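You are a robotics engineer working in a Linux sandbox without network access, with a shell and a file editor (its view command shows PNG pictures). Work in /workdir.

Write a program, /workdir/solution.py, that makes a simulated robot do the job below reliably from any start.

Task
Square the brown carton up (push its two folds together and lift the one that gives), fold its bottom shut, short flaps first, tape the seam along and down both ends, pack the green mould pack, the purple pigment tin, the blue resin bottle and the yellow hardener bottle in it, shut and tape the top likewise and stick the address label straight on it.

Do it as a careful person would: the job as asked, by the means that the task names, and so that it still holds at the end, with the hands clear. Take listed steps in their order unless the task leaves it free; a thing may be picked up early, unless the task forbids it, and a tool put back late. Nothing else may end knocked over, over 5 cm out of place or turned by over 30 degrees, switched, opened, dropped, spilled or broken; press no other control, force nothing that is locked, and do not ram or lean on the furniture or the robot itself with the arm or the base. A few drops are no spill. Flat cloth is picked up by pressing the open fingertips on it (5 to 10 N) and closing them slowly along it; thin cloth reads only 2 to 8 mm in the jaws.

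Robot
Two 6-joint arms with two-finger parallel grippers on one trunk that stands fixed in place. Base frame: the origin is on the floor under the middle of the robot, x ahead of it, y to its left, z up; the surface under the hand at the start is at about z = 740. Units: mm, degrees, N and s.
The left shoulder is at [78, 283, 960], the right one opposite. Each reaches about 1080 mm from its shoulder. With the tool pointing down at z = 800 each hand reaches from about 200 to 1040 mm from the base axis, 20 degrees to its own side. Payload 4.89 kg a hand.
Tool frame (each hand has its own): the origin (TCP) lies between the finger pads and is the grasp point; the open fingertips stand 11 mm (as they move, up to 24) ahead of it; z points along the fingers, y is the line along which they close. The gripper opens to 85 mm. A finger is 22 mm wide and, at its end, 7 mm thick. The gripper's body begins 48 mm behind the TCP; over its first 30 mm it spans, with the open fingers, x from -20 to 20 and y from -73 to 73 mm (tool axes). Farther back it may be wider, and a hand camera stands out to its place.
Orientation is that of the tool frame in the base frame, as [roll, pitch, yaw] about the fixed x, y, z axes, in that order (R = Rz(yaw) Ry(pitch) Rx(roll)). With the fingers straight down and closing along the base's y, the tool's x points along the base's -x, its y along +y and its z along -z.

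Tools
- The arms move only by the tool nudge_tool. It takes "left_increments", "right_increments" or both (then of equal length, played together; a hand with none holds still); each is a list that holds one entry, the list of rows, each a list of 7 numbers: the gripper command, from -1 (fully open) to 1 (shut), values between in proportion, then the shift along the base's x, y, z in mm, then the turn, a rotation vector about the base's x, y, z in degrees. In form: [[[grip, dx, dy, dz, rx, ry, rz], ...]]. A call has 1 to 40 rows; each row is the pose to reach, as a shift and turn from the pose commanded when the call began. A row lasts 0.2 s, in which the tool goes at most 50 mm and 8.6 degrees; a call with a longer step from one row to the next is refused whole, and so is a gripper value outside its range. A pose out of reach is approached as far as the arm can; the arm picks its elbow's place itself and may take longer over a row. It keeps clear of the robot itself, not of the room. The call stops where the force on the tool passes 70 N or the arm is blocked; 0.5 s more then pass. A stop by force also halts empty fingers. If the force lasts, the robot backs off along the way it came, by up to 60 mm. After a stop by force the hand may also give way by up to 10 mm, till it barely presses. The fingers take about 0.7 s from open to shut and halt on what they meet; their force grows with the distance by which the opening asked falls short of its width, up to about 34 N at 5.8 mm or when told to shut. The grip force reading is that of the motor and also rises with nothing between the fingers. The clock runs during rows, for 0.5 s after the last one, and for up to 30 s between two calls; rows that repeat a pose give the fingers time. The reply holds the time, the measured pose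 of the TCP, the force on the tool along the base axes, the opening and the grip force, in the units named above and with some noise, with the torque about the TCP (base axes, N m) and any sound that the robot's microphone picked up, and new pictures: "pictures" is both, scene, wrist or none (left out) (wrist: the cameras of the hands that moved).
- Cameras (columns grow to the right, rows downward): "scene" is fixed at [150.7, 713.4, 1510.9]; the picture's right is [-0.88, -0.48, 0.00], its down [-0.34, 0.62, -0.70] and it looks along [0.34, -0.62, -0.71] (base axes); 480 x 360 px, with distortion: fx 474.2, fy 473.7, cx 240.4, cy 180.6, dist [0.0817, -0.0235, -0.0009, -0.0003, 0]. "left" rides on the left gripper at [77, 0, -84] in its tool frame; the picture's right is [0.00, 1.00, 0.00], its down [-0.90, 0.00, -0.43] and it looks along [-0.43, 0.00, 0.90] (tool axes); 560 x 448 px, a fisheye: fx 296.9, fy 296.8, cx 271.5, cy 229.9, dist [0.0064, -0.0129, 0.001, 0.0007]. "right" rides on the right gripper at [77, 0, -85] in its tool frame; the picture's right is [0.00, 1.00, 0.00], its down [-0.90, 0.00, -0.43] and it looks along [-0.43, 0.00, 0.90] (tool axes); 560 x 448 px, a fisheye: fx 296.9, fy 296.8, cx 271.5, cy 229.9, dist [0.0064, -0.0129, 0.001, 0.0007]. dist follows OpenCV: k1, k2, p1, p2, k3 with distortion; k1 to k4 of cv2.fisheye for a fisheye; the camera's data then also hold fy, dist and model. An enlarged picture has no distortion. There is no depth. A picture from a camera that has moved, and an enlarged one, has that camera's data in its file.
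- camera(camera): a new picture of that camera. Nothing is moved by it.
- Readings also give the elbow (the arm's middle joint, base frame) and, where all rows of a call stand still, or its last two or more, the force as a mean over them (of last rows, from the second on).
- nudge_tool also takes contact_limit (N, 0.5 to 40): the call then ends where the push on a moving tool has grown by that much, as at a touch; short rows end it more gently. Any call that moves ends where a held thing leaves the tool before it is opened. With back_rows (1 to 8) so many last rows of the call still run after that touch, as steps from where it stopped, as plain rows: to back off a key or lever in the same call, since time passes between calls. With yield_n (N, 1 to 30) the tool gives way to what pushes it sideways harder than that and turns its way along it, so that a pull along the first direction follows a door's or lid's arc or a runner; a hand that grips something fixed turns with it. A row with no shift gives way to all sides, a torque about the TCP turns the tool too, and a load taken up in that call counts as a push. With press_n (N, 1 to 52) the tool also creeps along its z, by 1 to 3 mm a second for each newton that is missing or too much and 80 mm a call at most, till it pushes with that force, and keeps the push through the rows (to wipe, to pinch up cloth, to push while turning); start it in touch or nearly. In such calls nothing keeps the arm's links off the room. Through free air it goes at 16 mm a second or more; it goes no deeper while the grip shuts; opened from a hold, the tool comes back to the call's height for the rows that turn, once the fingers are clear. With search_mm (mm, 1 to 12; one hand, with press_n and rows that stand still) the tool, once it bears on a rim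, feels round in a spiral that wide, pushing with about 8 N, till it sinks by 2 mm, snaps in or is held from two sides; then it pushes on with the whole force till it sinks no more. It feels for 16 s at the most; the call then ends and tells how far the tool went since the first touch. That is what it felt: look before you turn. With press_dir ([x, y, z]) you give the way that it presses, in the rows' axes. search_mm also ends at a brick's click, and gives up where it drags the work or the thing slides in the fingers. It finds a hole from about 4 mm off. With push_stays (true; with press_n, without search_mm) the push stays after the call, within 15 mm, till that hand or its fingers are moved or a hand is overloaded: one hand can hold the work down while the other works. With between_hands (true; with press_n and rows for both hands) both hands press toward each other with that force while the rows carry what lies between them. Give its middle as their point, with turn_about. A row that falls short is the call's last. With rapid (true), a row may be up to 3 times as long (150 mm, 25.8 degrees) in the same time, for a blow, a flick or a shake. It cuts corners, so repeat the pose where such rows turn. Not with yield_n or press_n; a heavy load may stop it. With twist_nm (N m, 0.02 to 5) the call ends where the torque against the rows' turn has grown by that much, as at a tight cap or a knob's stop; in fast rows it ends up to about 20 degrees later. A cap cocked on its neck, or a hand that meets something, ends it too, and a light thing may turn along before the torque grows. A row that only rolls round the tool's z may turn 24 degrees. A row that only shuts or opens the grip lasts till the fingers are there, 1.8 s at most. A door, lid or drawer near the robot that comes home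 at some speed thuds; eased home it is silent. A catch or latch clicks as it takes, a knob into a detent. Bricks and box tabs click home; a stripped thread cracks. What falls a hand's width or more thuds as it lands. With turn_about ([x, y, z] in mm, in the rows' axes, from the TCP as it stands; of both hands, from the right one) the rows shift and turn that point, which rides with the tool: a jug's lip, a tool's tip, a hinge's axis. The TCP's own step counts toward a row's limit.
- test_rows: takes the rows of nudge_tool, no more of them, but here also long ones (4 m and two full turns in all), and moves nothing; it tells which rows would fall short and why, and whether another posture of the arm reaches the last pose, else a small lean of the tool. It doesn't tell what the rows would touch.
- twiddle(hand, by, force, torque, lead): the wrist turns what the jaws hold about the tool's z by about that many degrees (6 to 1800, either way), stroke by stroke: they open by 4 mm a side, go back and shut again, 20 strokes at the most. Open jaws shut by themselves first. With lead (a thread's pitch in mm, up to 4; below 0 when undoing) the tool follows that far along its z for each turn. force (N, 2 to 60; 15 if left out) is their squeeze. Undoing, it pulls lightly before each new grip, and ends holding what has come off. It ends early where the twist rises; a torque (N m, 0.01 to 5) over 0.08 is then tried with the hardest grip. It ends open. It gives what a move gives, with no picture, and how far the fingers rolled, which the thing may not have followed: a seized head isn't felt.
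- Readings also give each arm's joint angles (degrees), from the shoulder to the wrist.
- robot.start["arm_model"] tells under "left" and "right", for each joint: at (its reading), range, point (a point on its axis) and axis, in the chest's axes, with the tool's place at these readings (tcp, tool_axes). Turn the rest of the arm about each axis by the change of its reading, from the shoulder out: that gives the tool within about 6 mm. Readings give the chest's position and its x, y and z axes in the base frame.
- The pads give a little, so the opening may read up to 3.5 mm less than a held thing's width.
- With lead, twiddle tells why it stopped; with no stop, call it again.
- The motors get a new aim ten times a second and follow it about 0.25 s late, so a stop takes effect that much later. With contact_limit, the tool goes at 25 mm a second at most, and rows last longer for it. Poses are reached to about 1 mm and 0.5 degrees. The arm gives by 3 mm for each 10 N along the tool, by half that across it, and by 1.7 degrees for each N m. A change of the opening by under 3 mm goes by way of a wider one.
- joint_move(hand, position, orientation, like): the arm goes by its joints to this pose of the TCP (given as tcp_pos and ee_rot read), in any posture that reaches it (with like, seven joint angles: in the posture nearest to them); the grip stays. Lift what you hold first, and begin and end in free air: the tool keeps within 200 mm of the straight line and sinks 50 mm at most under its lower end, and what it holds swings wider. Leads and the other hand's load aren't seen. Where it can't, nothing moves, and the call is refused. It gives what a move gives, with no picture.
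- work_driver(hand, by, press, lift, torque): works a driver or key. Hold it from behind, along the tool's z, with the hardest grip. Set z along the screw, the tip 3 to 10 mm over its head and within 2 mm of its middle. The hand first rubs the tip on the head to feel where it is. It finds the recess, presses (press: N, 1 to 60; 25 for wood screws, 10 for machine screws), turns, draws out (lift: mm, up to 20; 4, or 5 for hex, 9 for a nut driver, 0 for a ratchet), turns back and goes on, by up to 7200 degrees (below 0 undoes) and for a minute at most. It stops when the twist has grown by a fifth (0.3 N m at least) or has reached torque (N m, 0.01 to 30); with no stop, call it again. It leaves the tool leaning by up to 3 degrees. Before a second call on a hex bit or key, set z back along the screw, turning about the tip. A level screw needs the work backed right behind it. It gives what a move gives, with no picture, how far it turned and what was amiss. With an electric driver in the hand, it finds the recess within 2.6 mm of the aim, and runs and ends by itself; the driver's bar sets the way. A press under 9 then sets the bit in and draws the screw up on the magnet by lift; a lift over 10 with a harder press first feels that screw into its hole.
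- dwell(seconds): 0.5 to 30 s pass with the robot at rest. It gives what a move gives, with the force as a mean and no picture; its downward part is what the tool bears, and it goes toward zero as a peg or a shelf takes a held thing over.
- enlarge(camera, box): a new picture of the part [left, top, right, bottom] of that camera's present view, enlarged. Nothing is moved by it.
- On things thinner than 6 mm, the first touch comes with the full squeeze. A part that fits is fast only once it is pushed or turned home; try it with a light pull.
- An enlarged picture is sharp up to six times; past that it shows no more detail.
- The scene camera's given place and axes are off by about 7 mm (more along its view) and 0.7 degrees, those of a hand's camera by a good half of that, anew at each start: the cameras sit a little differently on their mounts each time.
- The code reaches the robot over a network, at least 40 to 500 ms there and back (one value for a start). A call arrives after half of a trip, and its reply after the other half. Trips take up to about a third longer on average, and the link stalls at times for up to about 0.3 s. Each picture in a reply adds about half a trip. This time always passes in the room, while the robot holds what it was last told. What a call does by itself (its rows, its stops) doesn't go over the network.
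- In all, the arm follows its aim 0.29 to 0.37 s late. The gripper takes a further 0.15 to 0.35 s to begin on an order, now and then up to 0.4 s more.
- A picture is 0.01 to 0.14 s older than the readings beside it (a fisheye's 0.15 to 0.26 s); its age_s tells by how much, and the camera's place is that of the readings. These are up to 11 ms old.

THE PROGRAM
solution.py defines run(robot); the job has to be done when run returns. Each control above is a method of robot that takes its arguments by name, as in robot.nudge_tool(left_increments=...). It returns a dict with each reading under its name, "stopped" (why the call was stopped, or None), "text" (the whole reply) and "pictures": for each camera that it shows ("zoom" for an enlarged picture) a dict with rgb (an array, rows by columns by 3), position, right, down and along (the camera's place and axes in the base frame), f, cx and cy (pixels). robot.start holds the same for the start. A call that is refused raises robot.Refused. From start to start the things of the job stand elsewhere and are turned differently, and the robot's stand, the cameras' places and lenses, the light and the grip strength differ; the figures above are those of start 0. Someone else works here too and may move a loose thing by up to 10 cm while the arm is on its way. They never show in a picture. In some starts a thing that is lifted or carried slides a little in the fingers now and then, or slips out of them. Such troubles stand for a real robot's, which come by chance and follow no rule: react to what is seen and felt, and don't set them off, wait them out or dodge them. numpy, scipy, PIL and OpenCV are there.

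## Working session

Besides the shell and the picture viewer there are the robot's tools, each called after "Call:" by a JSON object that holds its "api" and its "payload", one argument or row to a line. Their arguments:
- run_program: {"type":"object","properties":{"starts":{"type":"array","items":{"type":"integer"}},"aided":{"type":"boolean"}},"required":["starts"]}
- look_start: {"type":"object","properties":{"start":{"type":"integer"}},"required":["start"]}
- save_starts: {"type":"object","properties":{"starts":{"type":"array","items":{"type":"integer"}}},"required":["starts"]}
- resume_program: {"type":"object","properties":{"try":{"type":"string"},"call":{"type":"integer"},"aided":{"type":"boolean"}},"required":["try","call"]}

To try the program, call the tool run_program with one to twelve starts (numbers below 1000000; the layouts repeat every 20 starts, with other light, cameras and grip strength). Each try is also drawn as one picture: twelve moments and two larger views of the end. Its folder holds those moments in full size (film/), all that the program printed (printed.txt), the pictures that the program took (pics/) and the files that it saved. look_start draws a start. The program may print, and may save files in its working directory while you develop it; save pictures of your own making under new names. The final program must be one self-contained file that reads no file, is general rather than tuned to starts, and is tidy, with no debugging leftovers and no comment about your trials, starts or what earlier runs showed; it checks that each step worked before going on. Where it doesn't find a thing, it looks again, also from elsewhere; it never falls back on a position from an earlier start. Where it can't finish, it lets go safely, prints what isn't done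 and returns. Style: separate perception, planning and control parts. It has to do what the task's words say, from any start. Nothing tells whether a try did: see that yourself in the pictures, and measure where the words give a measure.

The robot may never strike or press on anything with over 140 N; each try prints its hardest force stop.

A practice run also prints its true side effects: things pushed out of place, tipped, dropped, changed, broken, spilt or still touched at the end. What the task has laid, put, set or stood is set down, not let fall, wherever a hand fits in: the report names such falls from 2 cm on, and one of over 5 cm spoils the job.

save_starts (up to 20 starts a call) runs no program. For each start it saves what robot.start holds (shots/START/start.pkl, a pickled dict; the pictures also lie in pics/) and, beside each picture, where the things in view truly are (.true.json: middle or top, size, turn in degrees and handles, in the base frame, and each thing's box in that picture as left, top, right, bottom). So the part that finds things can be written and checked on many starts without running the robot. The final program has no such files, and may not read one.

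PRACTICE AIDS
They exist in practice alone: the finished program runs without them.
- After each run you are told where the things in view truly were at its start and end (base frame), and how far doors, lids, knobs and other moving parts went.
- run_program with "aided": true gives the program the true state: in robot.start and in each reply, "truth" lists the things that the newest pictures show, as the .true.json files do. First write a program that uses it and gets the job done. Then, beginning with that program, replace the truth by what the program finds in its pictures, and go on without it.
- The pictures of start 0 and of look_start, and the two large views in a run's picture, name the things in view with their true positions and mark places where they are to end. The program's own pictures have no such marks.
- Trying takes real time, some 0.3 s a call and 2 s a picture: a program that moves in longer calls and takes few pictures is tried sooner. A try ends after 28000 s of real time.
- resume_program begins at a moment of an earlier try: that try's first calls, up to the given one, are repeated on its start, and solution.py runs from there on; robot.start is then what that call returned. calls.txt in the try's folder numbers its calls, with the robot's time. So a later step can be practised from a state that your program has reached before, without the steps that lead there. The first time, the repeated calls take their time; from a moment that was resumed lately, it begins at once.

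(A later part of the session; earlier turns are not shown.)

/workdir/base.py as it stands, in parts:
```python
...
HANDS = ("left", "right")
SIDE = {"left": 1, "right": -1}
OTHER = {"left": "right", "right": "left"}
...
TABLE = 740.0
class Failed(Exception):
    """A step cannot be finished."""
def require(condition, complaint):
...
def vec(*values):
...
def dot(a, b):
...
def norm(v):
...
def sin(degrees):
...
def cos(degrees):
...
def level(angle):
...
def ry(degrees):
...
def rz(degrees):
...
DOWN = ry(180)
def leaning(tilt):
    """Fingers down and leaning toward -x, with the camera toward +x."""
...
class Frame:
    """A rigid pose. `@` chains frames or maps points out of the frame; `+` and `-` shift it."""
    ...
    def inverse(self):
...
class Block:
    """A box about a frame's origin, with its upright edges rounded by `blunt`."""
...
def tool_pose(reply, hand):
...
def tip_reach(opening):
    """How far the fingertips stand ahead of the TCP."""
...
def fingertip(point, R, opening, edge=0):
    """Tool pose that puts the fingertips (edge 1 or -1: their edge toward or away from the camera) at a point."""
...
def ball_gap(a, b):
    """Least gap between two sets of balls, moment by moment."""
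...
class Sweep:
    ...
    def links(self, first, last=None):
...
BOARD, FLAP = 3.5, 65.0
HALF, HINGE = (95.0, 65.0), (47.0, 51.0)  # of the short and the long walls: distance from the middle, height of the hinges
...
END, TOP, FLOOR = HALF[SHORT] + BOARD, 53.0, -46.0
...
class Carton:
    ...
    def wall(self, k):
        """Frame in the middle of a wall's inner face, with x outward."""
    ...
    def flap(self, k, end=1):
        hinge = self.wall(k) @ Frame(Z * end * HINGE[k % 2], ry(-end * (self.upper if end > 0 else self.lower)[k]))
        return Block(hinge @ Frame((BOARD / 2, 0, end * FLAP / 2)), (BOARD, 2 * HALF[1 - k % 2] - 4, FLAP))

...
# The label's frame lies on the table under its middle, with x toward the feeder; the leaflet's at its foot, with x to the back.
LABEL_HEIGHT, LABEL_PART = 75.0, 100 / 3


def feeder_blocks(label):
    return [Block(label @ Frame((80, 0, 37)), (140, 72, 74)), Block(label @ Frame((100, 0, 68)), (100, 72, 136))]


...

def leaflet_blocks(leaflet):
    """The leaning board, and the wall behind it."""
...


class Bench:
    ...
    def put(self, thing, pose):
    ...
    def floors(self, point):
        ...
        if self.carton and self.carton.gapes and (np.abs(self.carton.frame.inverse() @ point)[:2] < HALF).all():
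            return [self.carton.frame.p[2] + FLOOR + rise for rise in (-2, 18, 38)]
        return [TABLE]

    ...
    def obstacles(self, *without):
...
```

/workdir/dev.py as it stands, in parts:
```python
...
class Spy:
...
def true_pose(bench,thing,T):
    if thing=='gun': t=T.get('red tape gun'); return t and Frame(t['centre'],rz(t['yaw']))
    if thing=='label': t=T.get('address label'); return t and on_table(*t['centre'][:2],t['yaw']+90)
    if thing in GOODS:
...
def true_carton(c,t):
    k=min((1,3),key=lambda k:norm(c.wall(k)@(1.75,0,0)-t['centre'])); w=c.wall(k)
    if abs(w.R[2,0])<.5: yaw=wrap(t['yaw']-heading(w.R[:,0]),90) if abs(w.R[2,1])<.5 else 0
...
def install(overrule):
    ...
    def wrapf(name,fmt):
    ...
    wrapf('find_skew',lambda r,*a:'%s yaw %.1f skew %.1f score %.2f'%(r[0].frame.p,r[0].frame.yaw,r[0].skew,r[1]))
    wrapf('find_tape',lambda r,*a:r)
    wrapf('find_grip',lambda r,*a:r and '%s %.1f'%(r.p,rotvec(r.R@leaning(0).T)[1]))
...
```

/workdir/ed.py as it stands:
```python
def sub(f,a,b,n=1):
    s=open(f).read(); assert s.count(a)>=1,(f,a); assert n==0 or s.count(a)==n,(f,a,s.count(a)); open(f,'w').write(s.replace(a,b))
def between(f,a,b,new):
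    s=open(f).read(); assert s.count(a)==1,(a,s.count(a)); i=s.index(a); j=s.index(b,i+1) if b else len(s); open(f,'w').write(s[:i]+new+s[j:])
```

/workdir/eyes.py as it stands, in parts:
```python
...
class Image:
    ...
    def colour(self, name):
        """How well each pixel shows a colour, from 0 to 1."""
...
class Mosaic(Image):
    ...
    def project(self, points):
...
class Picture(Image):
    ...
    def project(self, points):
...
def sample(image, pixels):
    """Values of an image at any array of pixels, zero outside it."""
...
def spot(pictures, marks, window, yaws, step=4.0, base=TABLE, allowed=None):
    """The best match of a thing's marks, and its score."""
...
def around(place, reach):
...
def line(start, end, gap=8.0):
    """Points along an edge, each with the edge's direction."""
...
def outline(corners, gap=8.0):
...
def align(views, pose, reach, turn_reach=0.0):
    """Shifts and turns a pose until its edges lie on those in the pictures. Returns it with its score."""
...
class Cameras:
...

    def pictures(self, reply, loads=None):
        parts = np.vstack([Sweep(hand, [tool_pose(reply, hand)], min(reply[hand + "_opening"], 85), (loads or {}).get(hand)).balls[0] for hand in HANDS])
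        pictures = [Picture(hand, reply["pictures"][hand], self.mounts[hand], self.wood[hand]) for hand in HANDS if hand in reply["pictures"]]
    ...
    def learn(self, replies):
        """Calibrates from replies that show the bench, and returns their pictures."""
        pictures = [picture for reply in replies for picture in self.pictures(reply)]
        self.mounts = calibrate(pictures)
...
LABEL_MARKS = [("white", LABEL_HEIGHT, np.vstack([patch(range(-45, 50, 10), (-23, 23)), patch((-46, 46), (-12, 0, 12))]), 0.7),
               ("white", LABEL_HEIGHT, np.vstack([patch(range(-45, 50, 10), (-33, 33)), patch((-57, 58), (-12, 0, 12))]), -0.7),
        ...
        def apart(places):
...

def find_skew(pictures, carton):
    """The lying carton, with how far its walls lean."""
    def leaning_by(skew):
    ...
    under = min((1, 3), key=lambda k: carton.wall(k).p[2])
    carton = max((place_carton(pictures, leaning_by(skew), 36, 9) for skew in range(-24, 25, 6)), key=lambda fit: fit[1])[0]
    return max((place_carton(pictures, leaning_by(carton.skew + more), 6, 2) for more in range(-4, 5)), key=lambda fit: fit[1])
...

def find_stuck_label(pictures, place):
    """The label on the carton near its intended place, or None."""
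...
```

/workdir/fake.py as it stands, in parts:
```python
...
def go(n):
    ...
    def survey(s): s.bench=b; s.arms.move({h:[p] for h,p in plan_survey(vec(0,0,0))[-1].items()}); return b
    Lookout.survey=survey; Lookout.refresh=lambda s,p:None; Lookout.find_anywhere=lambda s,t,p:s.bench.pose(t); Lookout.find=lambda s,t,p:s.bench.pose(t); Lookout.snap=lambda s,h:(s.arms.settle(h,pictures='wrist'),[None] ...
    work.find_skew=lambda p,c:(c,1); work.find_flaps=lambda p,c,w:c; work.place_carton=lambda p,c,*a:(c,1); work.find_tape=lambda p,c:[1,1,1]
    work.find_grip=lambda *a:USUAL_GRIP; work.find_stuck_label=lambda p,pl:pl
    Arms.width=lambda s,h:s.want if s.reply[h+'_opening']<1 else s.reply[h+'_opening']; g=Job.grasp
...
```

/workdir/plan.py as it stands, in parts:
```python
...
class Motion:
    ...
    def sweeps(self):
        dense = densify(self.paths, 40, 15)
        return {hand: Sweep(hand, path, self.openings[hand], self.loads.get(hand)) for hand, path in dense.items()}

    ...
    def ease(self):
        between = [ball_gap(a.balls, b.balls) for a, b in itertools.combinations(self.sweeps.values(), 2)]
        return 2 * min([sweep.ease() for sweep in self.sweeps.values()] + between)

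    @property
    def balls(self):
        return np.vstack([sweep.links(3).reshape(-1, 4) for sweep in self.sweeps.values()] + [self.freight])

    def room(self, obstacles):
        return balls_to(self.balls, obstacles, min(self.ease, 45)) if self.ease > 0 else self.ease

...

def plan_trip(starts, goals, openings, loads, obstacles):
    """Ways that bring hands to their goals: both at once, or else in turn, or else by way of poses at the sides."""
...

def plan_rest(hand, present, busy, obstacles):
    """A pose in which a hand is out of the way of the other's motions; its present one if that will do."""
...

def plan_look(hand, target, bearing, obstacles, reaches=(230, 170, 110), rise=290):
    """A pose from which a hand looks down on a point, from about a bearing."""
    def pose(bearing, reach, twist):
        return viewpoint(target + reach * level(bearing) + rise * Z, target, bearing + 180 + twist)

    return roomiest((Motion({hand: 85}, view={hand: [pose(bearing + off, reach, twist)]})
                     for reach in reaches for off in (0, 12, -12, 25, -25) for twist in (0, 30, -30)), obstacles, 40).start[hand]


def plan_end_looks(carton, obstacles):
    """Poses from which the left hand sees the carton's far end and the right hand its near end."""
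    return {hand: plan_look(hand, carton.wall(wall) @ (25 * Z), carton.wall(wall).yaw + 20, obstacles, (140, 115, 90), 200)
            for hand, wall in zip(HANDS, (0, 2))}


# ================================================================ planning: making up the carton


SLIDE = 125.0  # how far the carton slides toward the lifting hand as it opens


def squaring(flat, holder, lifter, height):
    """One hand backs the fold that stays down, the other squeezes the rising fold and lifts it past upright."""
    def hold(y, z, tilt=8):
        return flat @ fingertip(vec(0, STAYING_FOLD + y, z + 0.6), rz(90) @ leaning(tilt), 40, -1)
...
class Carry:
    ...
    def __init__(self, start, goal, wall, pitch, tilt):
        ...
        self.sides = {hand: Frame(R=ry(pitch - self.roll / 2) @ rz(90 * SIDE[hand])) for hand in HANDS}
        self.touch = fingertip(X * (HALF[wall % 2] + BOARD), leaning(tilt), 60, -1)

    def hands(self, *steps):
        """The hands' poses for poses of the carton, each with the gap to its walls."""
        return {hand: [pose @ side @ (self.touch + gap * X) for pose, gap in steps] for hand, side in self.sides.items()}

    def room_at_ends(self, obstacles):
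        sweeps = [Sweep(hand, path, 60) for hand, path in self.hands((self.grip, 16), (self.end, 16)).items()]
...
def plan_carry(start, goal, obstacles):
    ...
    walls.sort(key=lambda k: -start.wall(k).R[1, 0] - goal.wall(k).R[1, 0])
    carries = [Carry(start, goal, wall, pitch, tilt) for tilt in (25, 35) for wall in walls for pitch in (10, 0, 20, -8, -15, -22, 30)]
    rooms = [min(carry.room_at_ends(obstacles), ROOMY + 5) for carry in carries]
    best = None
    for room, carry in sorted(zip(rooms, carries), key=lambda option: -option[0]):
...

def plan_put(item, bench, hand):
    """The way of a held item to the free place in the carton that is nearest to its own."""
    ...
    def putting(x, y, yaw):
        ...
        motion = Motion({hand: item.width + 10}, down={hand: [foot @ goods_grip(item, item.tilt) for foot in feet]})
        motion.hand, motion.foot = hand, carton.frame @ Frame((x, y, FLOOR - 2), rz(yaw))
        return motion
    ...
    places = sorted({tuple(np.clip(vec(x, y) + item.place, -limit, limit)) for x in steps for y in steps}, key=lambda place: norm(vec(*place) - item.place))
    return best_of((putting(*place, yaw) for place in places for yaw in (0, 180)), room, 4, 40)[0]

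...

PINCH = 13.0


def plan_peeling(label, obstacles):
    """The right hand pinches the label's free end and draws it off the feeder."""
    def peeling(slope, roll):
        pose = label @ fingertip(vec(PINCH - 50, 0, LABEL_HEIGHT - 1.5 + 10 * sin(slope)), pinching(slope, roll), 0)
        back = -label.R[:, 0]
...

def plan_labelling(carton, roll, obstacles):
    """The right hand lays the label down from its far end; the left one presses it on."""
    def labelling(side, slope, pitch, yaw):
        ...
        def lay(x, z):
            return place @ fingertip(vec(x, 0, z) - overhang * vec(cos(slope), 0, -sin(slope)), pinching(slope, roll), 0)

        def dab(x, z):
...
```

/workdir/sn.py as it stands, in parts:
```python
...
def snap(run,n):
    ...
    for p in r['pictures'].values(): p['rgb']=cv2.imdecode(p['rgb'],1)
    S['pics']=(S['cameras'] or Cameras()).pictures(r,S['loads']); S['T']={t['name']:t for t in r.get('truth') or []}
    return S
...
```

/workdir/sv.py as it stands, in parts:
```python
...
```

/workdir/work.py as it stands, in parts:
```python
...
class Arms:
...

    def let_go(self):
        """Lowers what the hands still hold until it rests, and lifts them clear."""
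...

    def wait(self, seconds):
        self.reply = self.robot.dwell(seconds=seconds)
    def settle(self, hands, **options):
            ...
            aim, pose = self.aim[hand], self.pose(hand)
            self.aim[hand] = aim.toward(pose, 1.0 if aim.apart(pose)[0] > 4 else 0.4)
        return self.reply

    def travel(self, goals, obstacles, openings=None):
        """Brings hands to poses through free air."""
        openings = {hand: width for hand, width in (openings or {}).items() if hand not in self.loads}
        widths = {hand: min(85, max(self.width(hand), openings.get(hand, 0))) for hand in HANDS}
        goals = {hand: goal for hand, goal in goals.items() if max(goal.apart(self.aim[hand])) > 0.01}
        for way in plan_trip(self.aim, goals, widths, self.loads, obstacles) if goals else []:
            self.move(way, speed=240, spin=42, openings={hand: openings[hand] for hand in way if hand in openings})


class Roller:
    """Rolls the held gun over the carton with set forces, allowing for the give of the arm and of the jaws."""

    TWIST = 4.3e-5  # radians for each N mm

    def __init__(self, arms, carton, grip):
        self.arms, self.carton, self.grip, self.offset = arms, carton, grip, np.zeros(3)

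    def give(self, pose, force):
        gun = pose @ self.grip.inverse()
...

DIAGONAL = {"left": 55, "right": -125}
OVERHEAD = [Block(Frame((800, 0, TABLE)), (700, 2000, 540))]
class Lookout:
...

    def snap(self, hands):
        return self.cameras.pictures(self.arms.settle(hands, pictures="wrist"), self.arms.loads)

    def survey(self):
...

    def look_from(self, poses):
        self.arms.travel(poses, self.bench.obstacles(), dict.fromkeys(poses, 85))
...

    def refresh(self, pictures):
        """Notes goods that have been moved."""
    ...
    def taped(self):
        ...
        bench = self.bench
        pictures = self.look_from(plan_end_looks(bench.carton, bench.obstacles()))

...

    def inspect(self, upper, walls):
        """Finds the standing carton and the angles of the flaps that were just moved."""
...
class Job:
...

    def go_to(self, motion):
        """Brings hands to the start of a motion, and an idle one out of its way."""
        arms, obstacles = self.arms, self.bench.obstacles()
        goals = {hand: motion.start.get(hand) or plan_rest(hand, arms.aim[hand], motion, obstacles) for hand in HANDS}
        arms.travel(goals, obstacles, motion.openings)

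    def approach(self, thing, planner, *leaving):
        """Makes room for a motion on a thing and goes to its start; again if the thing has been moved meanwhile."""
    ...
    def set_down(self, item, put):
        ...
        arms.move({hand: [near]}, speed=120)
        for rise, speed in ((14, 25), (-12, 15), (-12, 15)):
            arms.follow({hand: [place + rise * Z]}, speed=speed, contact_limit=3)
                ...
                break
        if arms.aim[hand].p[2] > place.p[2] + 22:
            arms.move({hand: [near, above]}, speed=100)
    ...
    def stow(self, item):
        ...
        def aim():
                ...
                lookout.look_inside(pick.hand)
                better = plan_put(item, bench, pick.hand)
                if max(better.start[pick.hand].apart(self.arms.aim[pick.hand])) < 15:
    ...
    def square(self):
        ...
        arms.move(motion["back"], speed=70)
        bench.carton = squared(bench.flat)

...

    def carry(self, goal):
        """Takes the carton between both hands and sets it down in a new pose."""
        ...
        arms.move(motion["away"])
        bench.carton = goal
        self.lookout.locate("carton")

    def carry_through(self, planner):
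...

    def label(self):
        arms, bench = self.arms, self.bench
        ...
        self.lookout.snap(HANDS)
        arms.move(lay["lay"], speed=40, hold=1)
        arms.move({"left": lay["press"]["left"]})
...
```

```bash
cd /workdir; mkdir -p old/047; cp base.py eyes.py plan.py work.py dev.py old/047/; cat > e1.py <<'EOF'
from ed import *
# flaps
sub('base.py','''        hinge = self.wall(k) @ Frame(Z * end * HINGE[k % 2], ry(-end * (self.upper if end > 0 else self.lower)[k]))
        return Block(hinge @ Frame((BOARD / 2, 0, end * FLAP / 2)), (BOARD, 2 * HALF[1 - k % 2] - 4, FLAP))''',
'''        hinge = self.wall(k) @ Frame((BOARD / 2, 0, end * HINGE[k % 2]), ry(-end * (self.upper if end > 0 else self.lower)[k]))
        return Block(hinge @ Frame(Z * end * FLAP / 2), (BOARD, 2 * HALF[1 - k % 2] - 4, FLAP))''')
# arms keep apart
sub('plan.py','''        between = [ball_gap(a.balls, b.balls) for a, b in itertools.combinations(self.sweeps.values(), 2)]
''','''        between = [min(ball_gap(a.links(4), b.links(4)), ball_gap(a.links(2, 4), b.links(2)) - 48) for a, b in itertools.permutations(self.sweeps.values(), 2)]
''')
sub('plan.py','[sweep.links(3).reshape(-1, 4) for sweep','[sweep.links(2).reshape(-1, 4) for sweep')
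between('plan.py','def plan_trip(','def plan_rest(','''def plan_trip(starts, goals, openings, loads, obstacles, together):
    """Ways that bring hands to their goals: both at once, or else in turn, or else by way of poses at the sides."""
    wide = {hand: Frame((420, 620 * SIDE[hand], 1100), DOWN) for hand in HANDS}
    trips = [[goals]] * together + [[{hand: goals[hand]} for hand in order] for order in itertools.permutations(goals) if len(goals) > 1 or not together]
    trips += [[{hand: wide[hand]}, {OTHER[hand]: goals[OTHER[hand]]}, {hand: goals.get(hand, wide[hand])}] for hand in HANDS if OTHER[hand] in goals]
    for trip in trips + [[wide, goals]]:
        ways, poses = [], dict(starts)
        for leg in trip:
            ways.append(plan_travel(poses, leg, openings, loads, obstacles))
            poses.update(leg)
            if ways[-1] is None:
                break
        else:
            return ways
    raise Failed("there is no free way for the hands")


''')
between('plan.py','def plan_look(','# ================================================================ planning: making up','''def plan_look(hand, target, bearing, obstacles, reaches=(230, 170, 110), rise=290):
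    """A pose from which a hand looks down on a point, from about a bearing."""
    def pose(bearing, reach, twist):
        return viewpoint(target + reach * level(bearing) + rise * Z, target, bearing + 180 + twist)

    return roomiest((Motion({hand: 85}, view={hand: [pose(bearing + off, reach, twist)]})
                     for reach in reaches for off in (0, 12, -12, 25, -25) for twist in (0, 30, -30)), obstacles, 40)


def plan_end_looks(carton, obstacles):
    """Looks of the left hand at the carton's far end and of the right hand at its near end."""
    return [plan_look(hand, carton.wall(wall) @ (25 * Z), carton.wall(wall).yaw + 20, obstacles, (140, 115, 90), 200) for hand, wall in zip(HANDS, (0, 2))]


def joined(looks):
    """The looks for which there is room, as one if the hands can take them at the same time."""
    looks = [look for look in looks if look.margin > TIGHT]
    if len(looks) < 2:
        return looks
    both = Motion(dict.fromkeys(HANDS, 85), view={hand: path for look in looks for hand, path in look.paths.items()})
    return [both] if both.ease > TIGHT else looks


''')
# the squeeze squares the carton
sub('plan.py','''        self.touch = fingertip(X * (HALF[wall % 2] + BOARD), leaning(tilt), 60, -1)
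''','''        self.touch = fingertip(X * (HALF[wall % 2] + BOARD), leaning(tilt), 60, -1)

    @property
    def squares(self):
        """Whether the fingertips lie across the carton's folds, so that the squeeze keeps it square."""
        return abs(dot((self.grip @ self.sides["left"]).R[:, 1], self.start.frame.R[:, 2])) < cos(17)
''')
sub('plan.py','''for pitch in (10, 0, 20, -8, -15, -22, 30)]
''','''for pitch in (10, 0, 20, -8, -15, -22, 30)]
    carries = [carry for carry in carries if carry.squares]
''')
# put
sub('plan.py','def plan_put(item, bench, hand):','def plan_put(item, bench, hand, yaws=(0, 180)):')
sub('plan.py','motion.hand, motion.foot = hand, carton.frame @ Frame((x, y, FLOOR - 2), rz(yaw))','motion.hand, motion.yaw, motion.foot = hand, yaw, carton.frame @ Frame((x, y, FLOOR - 1), rz(yaw))')
sub('plan.py','for place in places for yaw in (0, 180)), room','for place in places for yaw in yaws), room')
sub('base.py','for rise in (-2, 18, 38)]','for rise in (-1, 19, 39)]')
sub('work.py','better = plan_put(item, bench, pick.hand)','better = plan_put(item, bench, pick.hand, [put.yaw])')
# arms
between('work.py','    def let_go(self):','    def wait(','''    def lower(self, hand, rest):
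        """Lowers a hand until what it holds is borne: at about the pose expected, or else twice at the same height."""
        for _ in range(6):
            before = self.aim[hand].p[2]
            if not self.follow({hand: [rest - 12 * Z]}, speed=15, contact_limit=3) or self.aim[hand].p[2] < rest.p[2] + 5 or before - self.aim[hand].p[2] < 3:
                break

    def rise(self, hands, height):
        self.follow({hand: [self.aim[hand] + max(height - self.aim[hand].p[2], 0) * Z] for hand in hands}, contact_limit=15)

    def let_go(self):
        """Sets down what the hands still hold, and lifts them clear."""
        for hand in list(self.loads):
            with contextlib.suppress(Lost):
                self.lower(hand, Frame((*self.aim[hand].p[:2], TABLE + 20), self.aim[hand].R))
                self.release(hand, self.width(hand) + 30)
        self.rise(HANDS, 1060)

''')
sub('work.py','aim.apart(pose)[0] > 4 else','aim.apart(pose)[0] > 6 else')
between('work.py','    def travel(self','class Roller','''    def travel(self, goals, obstacles, openings=None):
        """Brings hands to poses through free air; after a stop, from higher up and one at a time."""
        openings = {hand: width for hand, width in (openings or {}).items() if hand not in self.loads}
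        widths = {hand: min(85, max(self.width(hand), openings.get(hand, 0))) for hand in HANDS}
        for attempt in range(3):
            due = {hand: goal for hand, goal in goals.items() if max(goal.apart(self.aim[hand])) > 0.01}
            ways = plan_trip(self.aim, due, widths, self.loads, obstacles, attempt == 0) if due else []
            if not any(self.follow(way, speed=240, spin=42, openings={hand: openings[hand] for hand in way if hand in openings}) for way in ways):
                return
            self.rise(due, max(self.aim[hand].p[2] for hand in due) + 40)
        raise Failed("the hands are stopped on their way")

    def go_to(self, motion, obstacles):
        """Brings hands to the start of a motion, and an idle one out of its way."""
        self.travel({hand: motion.start.get(hand) or plan_rest(hand, self.aim[hand], motion, obstacles) for hand in HANDS}, obstacles, motion.openings)


''')
between('work.py','    def look_from(','    def refresh(','''    def take_looks(self, looks):
        pictures = []
        for look in joined(looks):
            self.arms.go_to(look, self.bench.obstacles())
            pictures += self.snap(look.start)
            self.refresh(pictures)
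        return pictures

    def search(self, target, find, name):
        """Looks at a point with the free hands, from one pair of sides after another, until `find` has a result."""
        for bearings in BEARINGS:
            pictures = self.take_looks([plan_look(hand, target, bearings[hand], self.bench.obstacles()) for hand in self.arms.free()])
            found = find(pictures) if pictures else None
            if found is not None:
                return found
        raise Failed(f"no picture shows the {name}")

''')
sub('work.py','DIAGONAL = {"left": 55, "right": -125}','BEARINGS = {"left": 55, "right": -125}, {"left": 125, "right": -55}, {"left": 90, "right": -90}')
sub('work.py','self.look_from(plan_end_looks(','self.take_looks(plan_end_looks(')
between('work.py','    def go_to(self, motion):','    def approach(','''    def go_to(self, motion):
        self.arms.go_to(motion, self.bench.obstacles())

''')
between('work.py','        for rise, speed in ((14, 25)','        if arms.aim[hand].p[2] > place','''        arms.follow({hand: [place + 14 * Z]}, speed=25, contact_limit=3)
        arms.lower(hand, place)
''')
# skew
sub('work.py','''    def inspect(self, upper, walls):''','''    def gauge(self, carton):
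        """Finds the carton that has just been let go in about some pose, and how far from square it is."""
        def find(pictures):
            found, score = find_skew(pictures, carton, 24 if carton.lies else 0)
            return found if score >= CARTON_SEEN else None

        self.bench.carton = carton
        self.bench.carton = self.search(carton.frame.p, find, "carton")
        return abs(self.bench.carton.skew)

    def inspect(self, upper, walls):''')
between('work.py','        bench.carton = squared(bench.flat)','    def carry(self','''        require(self.lookout.gauge(squared(bench.flat)) < 20, "the carton does not stay square")

''')
sub('work.py','''        bench.carton = goal
        self.lookout.locate("carton")
''','''        require(self.lookout.gauge(goal) < 25, "the carton does not stay square")
''')
sub('base.py','''    @property
    def gapes(self):''','''    @property
    def lies(self):
        return abs(self.frame.R[2, 1]) > 0.7

    @property
    def gapes(self):''')
sub('eyes.py','''def find_skew(pictures, carton):
    """The lying carton, with how far its walls lean."""''','''def find_skew(pictures, carton, reach):
    """The carton with how far it is from square, and its score."""''')
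sub('eyes.py','for skew in range(-24, 25, 6))','for skew in range(-reach, reach + 1, 6))')
sub('fake.py','work.find_skew=lambda p,c:(c,1)','work.find_skew=lambda p,c,r:(c,1)')
sub('dev.py',"k=min((1,3),key=lambda k:norm(c.wall(k)@(1.75,0,0)-t['centre'])); w","k=min((1,3),key=lambda k:norm(c.wall(k)@(1.75,0,0)-t['centre'])); w")
EOF
python3 e1.py && python3 sn.py 046_start3 358 360
```

```text
(no output)
```

View /workdir/v/a.png

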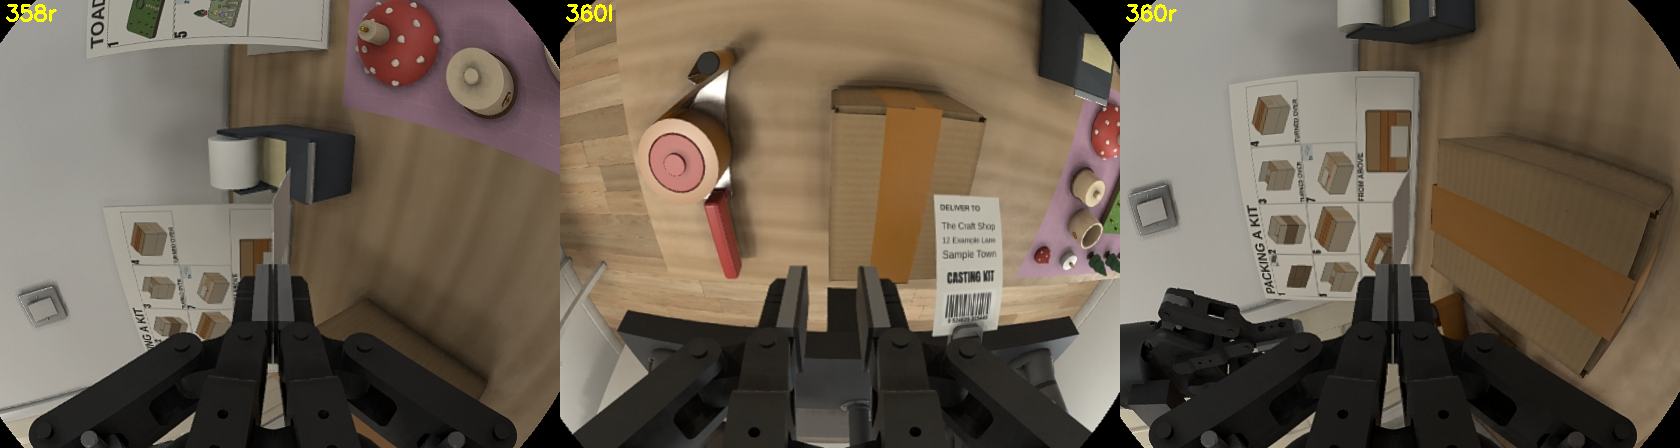

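```bash
cd /workdir; cat > e1.py <<'EOF'
from ed import *
sub('base.py','LABEL_HEIGHT, LABEL_PART = 75.0, 100 / 3','LABEL_HEIGHT, LABEL_PART, PINCH = 75.0, 100 / 3, 13.0')
sub('plan.py','''PINCH = 13.0


''','')
sub('base.py','''def leaflet_blocks(''','''def pinched_label(tool):
    """The frame of a label that stands straight out of shut fingers, face up."""
    ahead, up = tool.R[:, 2], tool.R[:, 1] * np.sign(tool.R[2, 1])
    return Frame(tool.p + (tip_reach(0) - PINCH + 50) * ahead, np.column_stack([ahead, np.cross(up, ahead), up]))


def leaflet_blocks(''')
sub('eyes.py','''def find_stuck_label(''','''def find_held_label(picture, tool):
    """The frame of the label in the fingers, from the other hand's picture; None if it shows none."""
    def fit(droop):
        steps = [vec(cos(angle), 0, -sin(angle)) * LABEL_PART for angle in (droop, 1.25 * droop)]
        spine = np.vstack([X * (PINCH - 50), np.cumsum([X * (LABEL_PART - 50), *steps], 0)])
        edges = outline(np.vstack([spine + 27 * Y, spine[::-1] - 27 * Y]), 5)
        return (*align([(picture, edges[edges[:, 0, 0] > spine[0, 0] + 1])], pinched_label(tool), 15, 24), spine)

    label, score, spine = max(map(fit, range(0, 25, 4)), key=lambda found: found[1])
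    margins = label @ np.vstack([line(spine[1] + y * Y, spine[3] + y * Y)[:, 0] for y in (-24, 24)])
    print(score,sample(picture.colour("white"), picture.project(margins)).mean(),spine[-1])
    return label if score > 0.3 and sample(picture.colour("white"), picture.project(margins)).mean() > 0.3 else None


def find_stuck_label(''')
EOF
python3 e1.py; cat > t2.py <<'EOF'
from sn import *
import time
for run,n in snaps('04[3-6]*','label'):
    S=snap(run,n)
    if len(S['pics'])==2 and 'label' in S['where'].split('.')[0]+S['where'] and 'right' in (S['loads'] or {}):
        tool=tool_pose(S['reply'],'right'); t=time.time(); L=find_held_label(S['pics'][0],tool); D=L and pinched_label(tool).inverse()@L
        print(run,n,S['where'],D and (D.p,D.yaw),S['T'].get('address label'),time.time()-t)
        print('   empty:',find_held_label(S['pics'][0],tool+(0,70,0)),find_held_label(S['pics'][0],tool+(0,130,0)))
EOF
OMP_NUM_THREADS=1 python3 t2.py; ls runs | tail -30
```

```text
0.2536302244055414 0.0 [ 42.65   0.   -30.22]
046_start2 363 label.snap.settle:179 None {'name': 'address label', 'centre': [524.0, 15.0, 940.0], 'size': [54.0, 100.0, 0.0], 'yaw': -90.0, 'tilt': 47, 'foot_top_z': [905.0, 976.0]} 0.4982485771179199
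0.24003891952409373 0.0 [49.79  0.   -5.23]
0.20363689192898388 0.0026887907 [ 44.87   0.   -25.49]
   empty: None None
0.2646574768513205 0.0004900558 [50.  0. -0.]
046_start3 360 label.snap.settle:179 None {'name': 'address label', 'centre': [530.0, 0.0, 937.0], 'size': [54.0, 100.0, 0.0], 'yaw': -88.0, 'tilt': 41, 'foot_top_z': [906.0, 969.0]} 0.5670943260192871
0.314907257325181 0.00243293 [ 49.17   0.   -10.43]
0.3761172372248133 0.00087215693 [ 44.87   0.   -25.49]
   empty: None None
035_start3
036_start3
037_start3
038_start3
039_start3
040_start3
041_start3
042_start3
043_start0
043_start1
043_start11
043_start13
043_start15
043_start16
043_start2
043_start4
043_start6
043_start7
044_start1
044_start16
044_start2
044_start3
045_start1
045_start16
045_start2
045_start3
046_start0
046_start1
046_start2
046_start3
```

```bash
cd /workdir; sed -i "s/tool=tool_pose(S\['reply'\],'right');/S['pics']=S['cameras'].pictures(S['reply']); tool=tool_pose(S['reply'],'right');/" t2.py; OMP_NUM_THREADS=1 python3 t2.py
```

```text
0.7102784991952159 0.99905515 [ 48.14   0.   -15.56]
046_start2 363 label.snap.settle:179 (array([ 5.93, -1.55,  0.  ]), np.float64(-1.726684118379874)) {'name': 'address label', 'centre': [524.0, 15.0, 940.0], 'size': [54.0, 100.0, 0.0], 'yaw': -90.0, 'tilt': 47, 'foot_top_z': [905.0, 976.0]} 0.6167871952056885
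0.24003891952409373 0.0 [49.79  0.   -5.23]
0.20363689192898388 0.0026887907 [ 44.87   0.   -25.49]
   empty: None None
0.7526490861011745 0.9999385 [ 48.14   0.   -15.56]
046_start3 360 label.snap.settle:179 (array([ 7.81, -1.58,  0.  ]), np.float64(-1.2950130887849054)) {'name': 'address label', 'centre': [530.0, 0.0, 937.0], 'size': [54.0, 100.0, 0.0], 'yaw': -88.0, 'tilt': 41, 'foot_top_z': [906.0, 969.0]} 0.6002795696258545
0.314907257325181 0.00243293 [ 49.17   0.   -10.43]
0.3761172372248133 0.00087215693 [ 44.87   0.   -25.49]
   empty: None None
```

```bash
cd /workdir; cat > t3.py <<'EOF'
from sn import *
ims=[]
for run,n in (('046_start2',363),('046_start3',360)):
    S=snap(run,n); pics=S['cameras'].pictures(S['reply']); tool=tool_pose(S['reply'],'right'); L=pinched_label(tool)
    print(L.inverse()@S['T']['address label']['centre'], L.R[:,0], S['T']['address label'])
    droop=12
    steps = [vec(cos(angle), 0, -sin(angle)) * LABEL_PART for angle in (droop, 1.25 * droop)]
    spine = np.vstack([X * (PINCH - 50), np.cumsum([X * (LABEL_PART - 50), *steps], 0)])
    for p in pics:
        im=cv2.resize(bright(p.rgb).astype(np.uint8),None,fx=3,fy=3,interpolation=cv2.INTER_CUBIC)
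        px=(p.project(L@np.vstack([spine+27*Y,spine[::-1]-27*Y]))+.5)*3-.5
        cv2.polylines(im,[px.round().astype(np.int32)],True,(255,0,0),1); c=px.mean(0).astype(int)
        ims.append(im[c[1]-280:c[1]+280,c[0]-170:c[0]+170])
save('v/a.png',tile(ims,4))
EOF
python3 t3.py
```

```text
[ 3.89 -1.46 -5.72] [ 0.79  0.01 -0.62] {'name': 'address label', 'centre': [524.0, 15.0, 940.0], 'size': [54.0, 100.0, 0.0], 'yaw': -90.0, 'tilt': 47, 'foot_top_z': [905.0, 976.0]}
[ 6.49 -0.53 -5.87] [ 0.85  0.04 -0.53] {'name': 'address label', 'centre': [530.0, 0.0, 937.0], 'size': [54.0, 100.0, 0.0], 'yaw': -88.0, 'tilt': 41, 'foot_top_z': [906.0, 969.0]}
```

View /workdir/v/a.png

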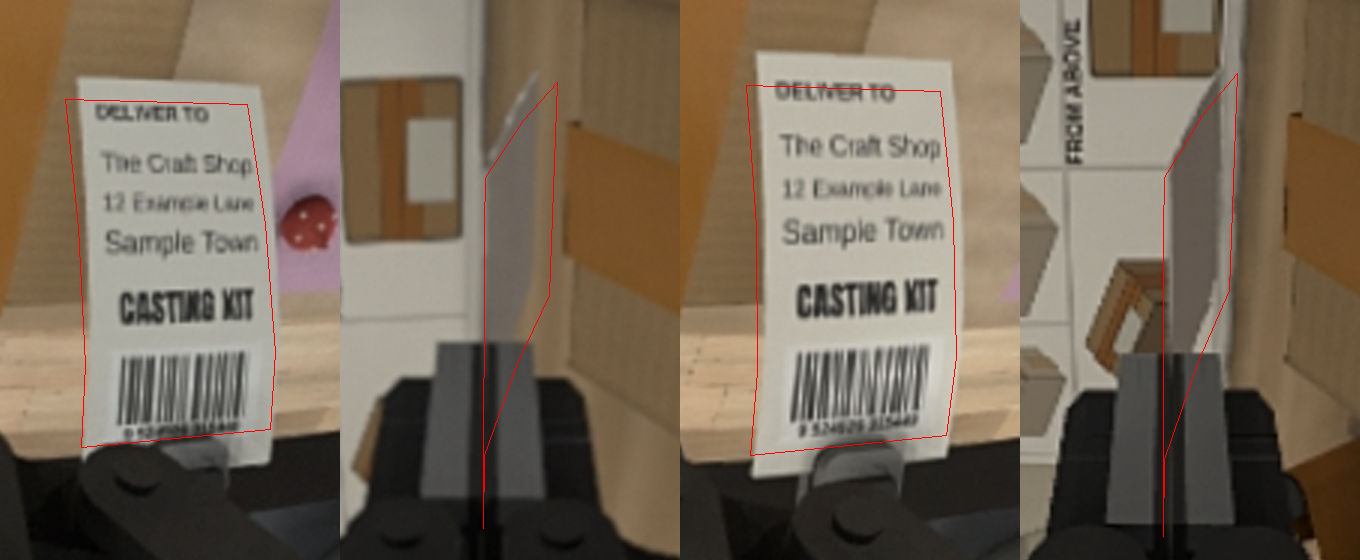

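```bash
cd /workdir; cat > e1.py <<'EOF'
from ed import *
sub('eyes.py','''    print(score,sample(picture.colour("white"), picture.project(margins)).mean(),spine[-1])
''','')
sub('eyes.py','''"""The frame of the label in the fingers, from the other hand's picture; None if it shows none."""''','''"""How the label in the fingers is shifted and turned from its usual seat, from the other hand's picture; None if it shows none."""''')
sub('eyes.py','''    return label if score > 0.3 and sample(picture.colour("white"), picture.project(margins)).mean() > 0.3 else None''',
'''    white = sample(picture.colour("cap"), picture.project(margins)).mean()
    return pinched_label(tool).inverse() @ label if score > 0.3 and white > 0.5 else None''')
sub('plan.py','vec(PINCH - 50, 0, LABEL_HEIGHT','vec(PINCH - 47, 0, LABEL_HEIGHT')
sub('plan.py','def plan_labelling(carton, roll, obstacles):','def plan_labelling(carton, roll, obstacles, seat=Frame()):')
sub('plan.py','''            return place @ fingertip(vec(x, 0, z) - overhang * vec(cos(slope), 0, -sin(slope)), pinching(slope, roll), 0)
''','''            tool = place @ fingertip(vec(x, 0, z) - overhang * vec(cos(slope), 0, -sin(slope)), pinching(slope, roll), 0)
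            return pinched_label(tool) @ (pinched_label(tool) @ seat).inverse() @ tool
''')
sub('work.py','''    def snap(self, hands):
        return self.cameras.pictures(self.arms.settle(hands, pictures="wrist"), self.arms.loads)
''','''    def snap(self, hands, masking_loads=True):
        return self.cameras.pictures(self.arms.settle(hands, pictures="wrist"), self.arms.loads if masking_loads else {})
''')
sub('base.py','x','x',0)
sub('eyes.py','def pictures(self, reply, loads=None):','def pictures(self, reply, loads):')
sub('eyes.py','(loads or {}).get(hand)','loads.get(hand)')
sub('eyes.py','for picture in self.pictures(reply)]','for picture in self.pictures(reply, {})]',2)
sub('sn.py',"S['loads']);","S['loads'] or {});")
between('work.py','    def label(self):','        arms.move(lay["lay"]','''    def peel(self):
        """Draws the label off its feeder. Returns the roll with which the hand holds it."""
        arms, bench = self.arms, self.bench
        for _ in range(3):
            peel = self.approach("label", lambda obstacles: plan_peeling(bench.label, obstacles))
            arms.move(peel["near"])
            arms.move(peel["pinch"], speed=50, hold=1)
            arms.grip("right", 0)
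            arms.take("right", HELD_LABEL_BALLS)
            arms.move(peel["draw"], speed=25)
            arms.move(peel["up"], speed=120)
            if self.lookout.find("label", self.lookout.snap(["right"])) is None:
                bench.taken.add("label")
                return peel.roll
            arms.release("right", 30)
        raise Failed("the label does not come off its feeder")

    def hold_label_over_carton(self, roll):
        """Returns the motion that lays the label down straight, however it sits in the fingers."""
        arms, bench = self.arms, self.bench
        self.approach("carton", lambda obstacles: plan_labelling(bench.carton, roll, obstacles))
        for _ in range(3):
            seat = find_held_label(self.lookout.snap(["left"], masking_loads=False)[0], arms.pose("right"))
            if seat is not None:
                lay = plan_labelling(bench.carton, roll, bench.obstacles("carton"), seat)
                self.go_to(lay)
                return lay
            arms.shift("left", bench.carton.frame.R @ vec(0, -25, 25))
        raise Failed("the label is not in the fingers")

    def label(self):
        arms, bench = self.arms, self.bench
        lay = self.hold_label_over_carton(self.peel())
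''')
sub('base.py','''

def feeder_blocks(''','''HELD_LABEL_BALLS = np.array([(x, 0, z, 12) for x in (-16, 16) for z in (35, 60, 85, 105)], float)


def feeder_blocks(''')
sub('fake.py',"Lookout.snap=lambda s,h:","Lookout.snap=lambda s,h,**k:")
sub('fake.py',"work.find_grip=","work.find_held_label=lambda *a:Frame(); work.find_grip=")
sub('fake.py',"Lookout.find=lambda s,t,p:s.bench.pose(t);","Lookout.find=lambda s,t,p:None if t=='label' and s.arms.loads else s.bench.pose(t);")
sub('dev.py',"    wrapf('find_tape'","    wrapf('find_held_label',lambda r,*a:r and '%s %.1f'%(r.p,r.yaw))\n    wrapf('find_tape'")
sub('dev.py',"if thing=='label': t=T.get('address label'); return t and","if thing=='label': t=T.get('address label'); return None if not t or t['centre'][2]>830 else")
EOF
python3 e1.py; grep -n "HELD_LABEL_BALLS" -B2 -A3 base.py; cat > t2.py <<'EOF'
from sn import *
for run,n,m in (('046_start2',363,361),('046_start3',360,358)):
    S=snap(run,n); tool=tool_pose(S['reply'],'right'); p=S['cameras'].pictures(S['reply'],{})[0]; D=find_held_label(p,tool); print(D.p,D.yaw, place_carton(S['pics'],S['bench']['carton'],24,9)[0].frame.p,S['bench']['carton'].frame.p)
    S=snap(run,m); L=S['bench']['label']; print(spot(S['pics'],LABEL_MARKS,around(L.p,120),L.yaw+np.arange(-30,31,6))[1])
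EOF
python3 t2.py; export OMP_NUM_THREADS=1; (timeout 550 python3 fake.py 0 1 2 13 > v/f1.txt 2>&1 &) ; timeout 550 python3 fake.py 4 6 7 11 15 16 > v/f2.txt 2>&1; cat v/f1.txt v/f2.txt
```

```text
446-# The label's frame lies on the table under its middle, with x toward the feeder; the leaflet's at its foot, with x to the back.
447-LABEL_HEIGHT, LABEL_PART, PINCH = 75.0, 100 / 3, 13.0
448:HELD_LABEL_BALLS = np.array([(x, 0, z, 12) for x in (-16, 16) for z in (35, 60, 85, 105)], float)
449-
450-
451-def feeder_blocks(label):
[ 5.93 -1.55  0.  ] -1.726684118379874 [512.85  48.68 794.5 ] [512.09  49.43 794.5 ]
0.28200188279151917
[ 7.81 -1.58  0.  ] -1.2950130887849054 [515.05  31.71 794.5 ] [514.8   31.96 794.5 ]
0.25998154282569885
0 415,80,0 465,55,0 sim 817 calls 383 pics 99 cpu 135 pu15 bl25 ye28 | ca45 ca15 | ca26 ca43 ca41 | ca26 ca45 | gu24 ca38 | ca22 ca17 | ca32 | gr32 | pu17 | bl21 | ye23 | ca26 ca27 | gu45 ca16 | la40 ca10 |
1 465,30,-15 515,55,0 sim 770 calls 368 pics 96 cpu 50 gr29 bl25 | ca25 ca25 | ca25 ca45 ca45 | ca26 ca45 | gu9 ca38 | ca45 ca17 | ca45 | gr28 | pu20 | bl21 | ye17 | ca26 ca45 | gu45 ca32 | la28 ca23 |
2 465,55,0 515,55,0 sim 760 calls 360 pics 93 cpu 20 gr30 ye26 | ca21 | ca34 ca38 ca45 | ca26 ca45 | gu39 ca38 | ca45 ca22 | ca45 | gr22 | pu29 | bl13 | ye24 | ca26 ca45 | gu45 ca38 | la39 ca23 |
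4 465,-20,-15 465,5,-30 sim 774 calls 362 pics 93 cpu 107 gr24 ye15 | ca10 | ca28 ca38 ca29 | ca26 ca45 | gu12 ca38 | ca34 ca20 | ca45 | gr14 | pu26 | bl8 | ye45 | ca26 ca15 | gu45 ca8 | la40 ca14 |
6 490,30,0 490,30,0 sim 808 calls 373 pics 96 cpu 34 bl45 gr9 | ca6 ca24 | ca14 ca26 ca18 | ca26 ca45 | gu21 ca38 | ca30 ca26 | ca45 | gr27 | pu21 | bl25 | ye45 | ca26 ca43 | gu45 ca14 | la16 ca22 |
7 465,30,-15 465,30,-30 sim 789 calls 356 pics 90 cpu 168 gr21 | ca16 | ca22 ca18 ca26 | ca26 ca45 | gu33 ca36 | ca23 ca9 | ca40 | gr22 | pu45 | bl20 | ye30 | ca26 ca34 | gu45 ca5 | la33 ca14 |
11 565,30,0 565,30,0 sim 792 calls 364 pics 92 cpu 34 gr28 pu45 bl26 | ca28 | ca29 ca45 | ca21 ca45 | gu13 ca38 | ca45 ca39 | ca45 | gr15 | pu45 | bl20 | ye27 | ca21 ca45 | gu29 ca38 | la24 ca32 |
15 515,80,0 515,80,0 sim 735 calls 340 pics 90 cpu 37 | ca6 ca16 | ca27 ca25 ca41 | ca26 ca45 | gu12 ca38 | ca29 ca15 | ca45 | gr15 | pu27 | bl28 | ye45 | ca26 ca36 | gu45 ca38 | la40 ca18 |
16 565,30,0 565,30,0 sim 718 calls 332 pics 87 cpu 25 | ca40 | ca38 ca45 ca45 | ca21 ca45 | gu22 ca38 | ca44 ca36 | ca45 | gr20 | pu21 | bl30 | ye23 | ca21 ca45 | gu45 ca38 | la27 ca32 |
```

```bash
cd /workdir; cat v/f1.txt | tail -3; ps aux | grep fake | head; cat solution.py; export OMP_NUM_THREADS=1; timeout 560 python3 -m cProfile -s cumtime fake.py 13 2>&1 | head -50 | cut -c1-170
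```

```text
0 415,80,0 465,55,0 sim 817 calls 383 pics 99 cpu 135 pu15 bl25 ye28 | ca45 ca15 | ca26 ca43 ca41 | ca26 ca45 | gu24 ca38 | ca22 ca17 | ca32 | gr32 | pu17 | bl21 | ye23 | ca26 ca27 | gu45 ca16 | la40 ca10 |
1 465,30,-15 515,55,0 sim 770 calls 368 pics 96 cpu 50 gr29 bl25 | ca25 ca25 | ca25 ca45 ca45 | ca26 ca45 | gu9 ca38 | ca45 ca17 | ca45 | gr28 | pu20 | bl21 | ye17 | ca26 ca45 | gu45 ca32 | la28 ca23 |
2 465,55,0 515,55,0 sim 760 calls 360 pics 93 cpu 20 gr30 ye26 | ca21 | ca34 ca38 ca45 | ca26 ca45 | gu39 ca38 | ca45 ca22 | ca45 | gr22 | pu29 | bl13 | ye24 | ca26 ca45 | gu45 ca38 | la39 ca23 |
agent     7717  0.0  0.0   7696  3208 ?        S    06:23   0:00 timeout 550 python3 fake.py 0 1 2 13
agent     7740  0.0  0.0   4320  2600 ?        S    06:30   0:00 grep fake
import sys; sys.path.insert(0,'/workdir')
import dev
def run(robot): dev.play(robot)
13 540,130,15 515,180,15 sim 805 calls 382 pics 98 cpu 361 gr35 pu20 bl23 ye45 | ca20 ca19 | ca18 ca45 | ca25 ca45 | gu17 ca38 | ca12 ca7 | ca45 | gr11 | pu24 | bl20 | ye
         133716481 function calls (132658268 primitive calls) in 361.575 seconds

   Ordered by: cumulative time

   ncalls  tottime  percall  cumtime  percall filename:lineno(function)
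    531/1    0.007    0.000  361.780  361.780 {built-in method builtins.exec}
        1    0.000    0.000  361.780  361.780 fake.py:1(<module>)
        1    0.001    0.001  360.796  360.796 fake.py:32(go)
 3389/199    0.300    0.000  356.201    1.790 base.py:150(best_of)
        1    0.000    0.000  344.050  344.050 work.py:338(prepare)
      190    0.008    0.000  297.447    1.566 plan.py:334(plan_carries)
     2440    0.476    0.000  296.743    0.122 plan.py:318(plan_carry)
     1537    0.220    0.000  292.370    0.190 plan.py:336(carries)
        1    0.001    0.001  278.984  278.984 plan.py:703(plan_spots)
        2    0.001    0.001  278.983  139.491 plan.py:674(plan_spot)
      358    0.033    0.000  277.223    0.774 plan.py:678(room)
      187    0.004    0.000  266.966    1.428 plan.py:365(plan_turning_over)
      185    0.006    0.000  263.522    1.424 plan.py:663(<lambda>)
    33092    0.808    0.000  236.684    0.007 plan.py:297(room_at_ends)
    75403   32.920    0.000  153.477    0.002 base.py:279(__init__)
   100729   18.271    0.000  133.747    0.001 base.py:304(balls_to)
1231060/328188    0.760    0.000   99.626    0.000 {built-in method builtins.min}
    99276    0.246    0.000   99.025    0.001 plan.py:299(<genexpr>)
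   935172   43.868    0.000   97.024    0.000 base.py:170(distance)
    84167    0.268    0.000   96.687    0.001 base.py:300(gap)
     3159    0.044    0.000   68.372    0.022 plan.py:49(roomiest)
     5220    0.048    0.000   55.748    0.011 plan.py:45(room)
     4932    0.014    0.000   54.394    0.011 plan.py:50(<lambda>)
    76063    9.125    0.000   45.115    0.001 base.py:211(joints_for)
20667/15430    0.130    0.000   44.221    0.003 functools.py:1009(__get__)
     5236    0.301    0.000   43.759    0.008 plan.py:36(ease)
       38    0.001    0.000   41.025    1.080 plan.py:75(sparing)
  6022279   38.173    0.000   38.173    0.000 {method 'reduce' of 'numpy.ufunc' objects}
   455960   12.094    0.000   37.933    0.000 numeric.py:1556(cross)
    75425    9.131    0.000   35.976    0.000 base.py:228(arm_at)
        3    0.001    0.000   30.661   10.220 plan.py:347(plan_standing_up)
    30/26    0.001    0.000   30.351    1.167 work.py:388(clear)
        4    0.005    0.001   30.305    7.576 work.py:428(park)
        4    0.006    0.002   29.780    7.445 plan.py:569(plan_parking)
     5242    0.141    0.000   29.173    0.006 plan.py:31(sweeps)
    12992    0.125    0.000   28.857    0.002 plan.py:577(room)
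  2878501    7.557    0.000   27.732    0.000 base.py:39(dot)
        1    0.000    0.000   26.635   26.635 plan.py:709(plan_making_up)
        2    0.000    0.000   26.468   13.234 plan.py:712(<lambda>)
  2283089    4.826    0.000   26.066    0.000 base.py:43(norm)
  1380552    6.436    0.000   23.230    0.000 numeric.py:1482(moveaxis)
  1471469   18.192    0.000   20.324    0.000 shape_base.py:380(stack)
  2884837    2.426    0.000   20.272    0.000 {method 'sum' of 'numpy.ndarray' objects}
  1977279    1.513    0.000   19.477    0.000 {method 'max' of 'numpy.ndarray' objects}
```

```bash
cd /workdir; sed -i 's/dev.play(robot)/dev.play(robot,overrule=False)/' solution.py; cat solution.py
```

```text
import sys; sys.path.insert(0,'/workdir')
import dev
def run(robot): dev.play(robot,overrule=False)
```

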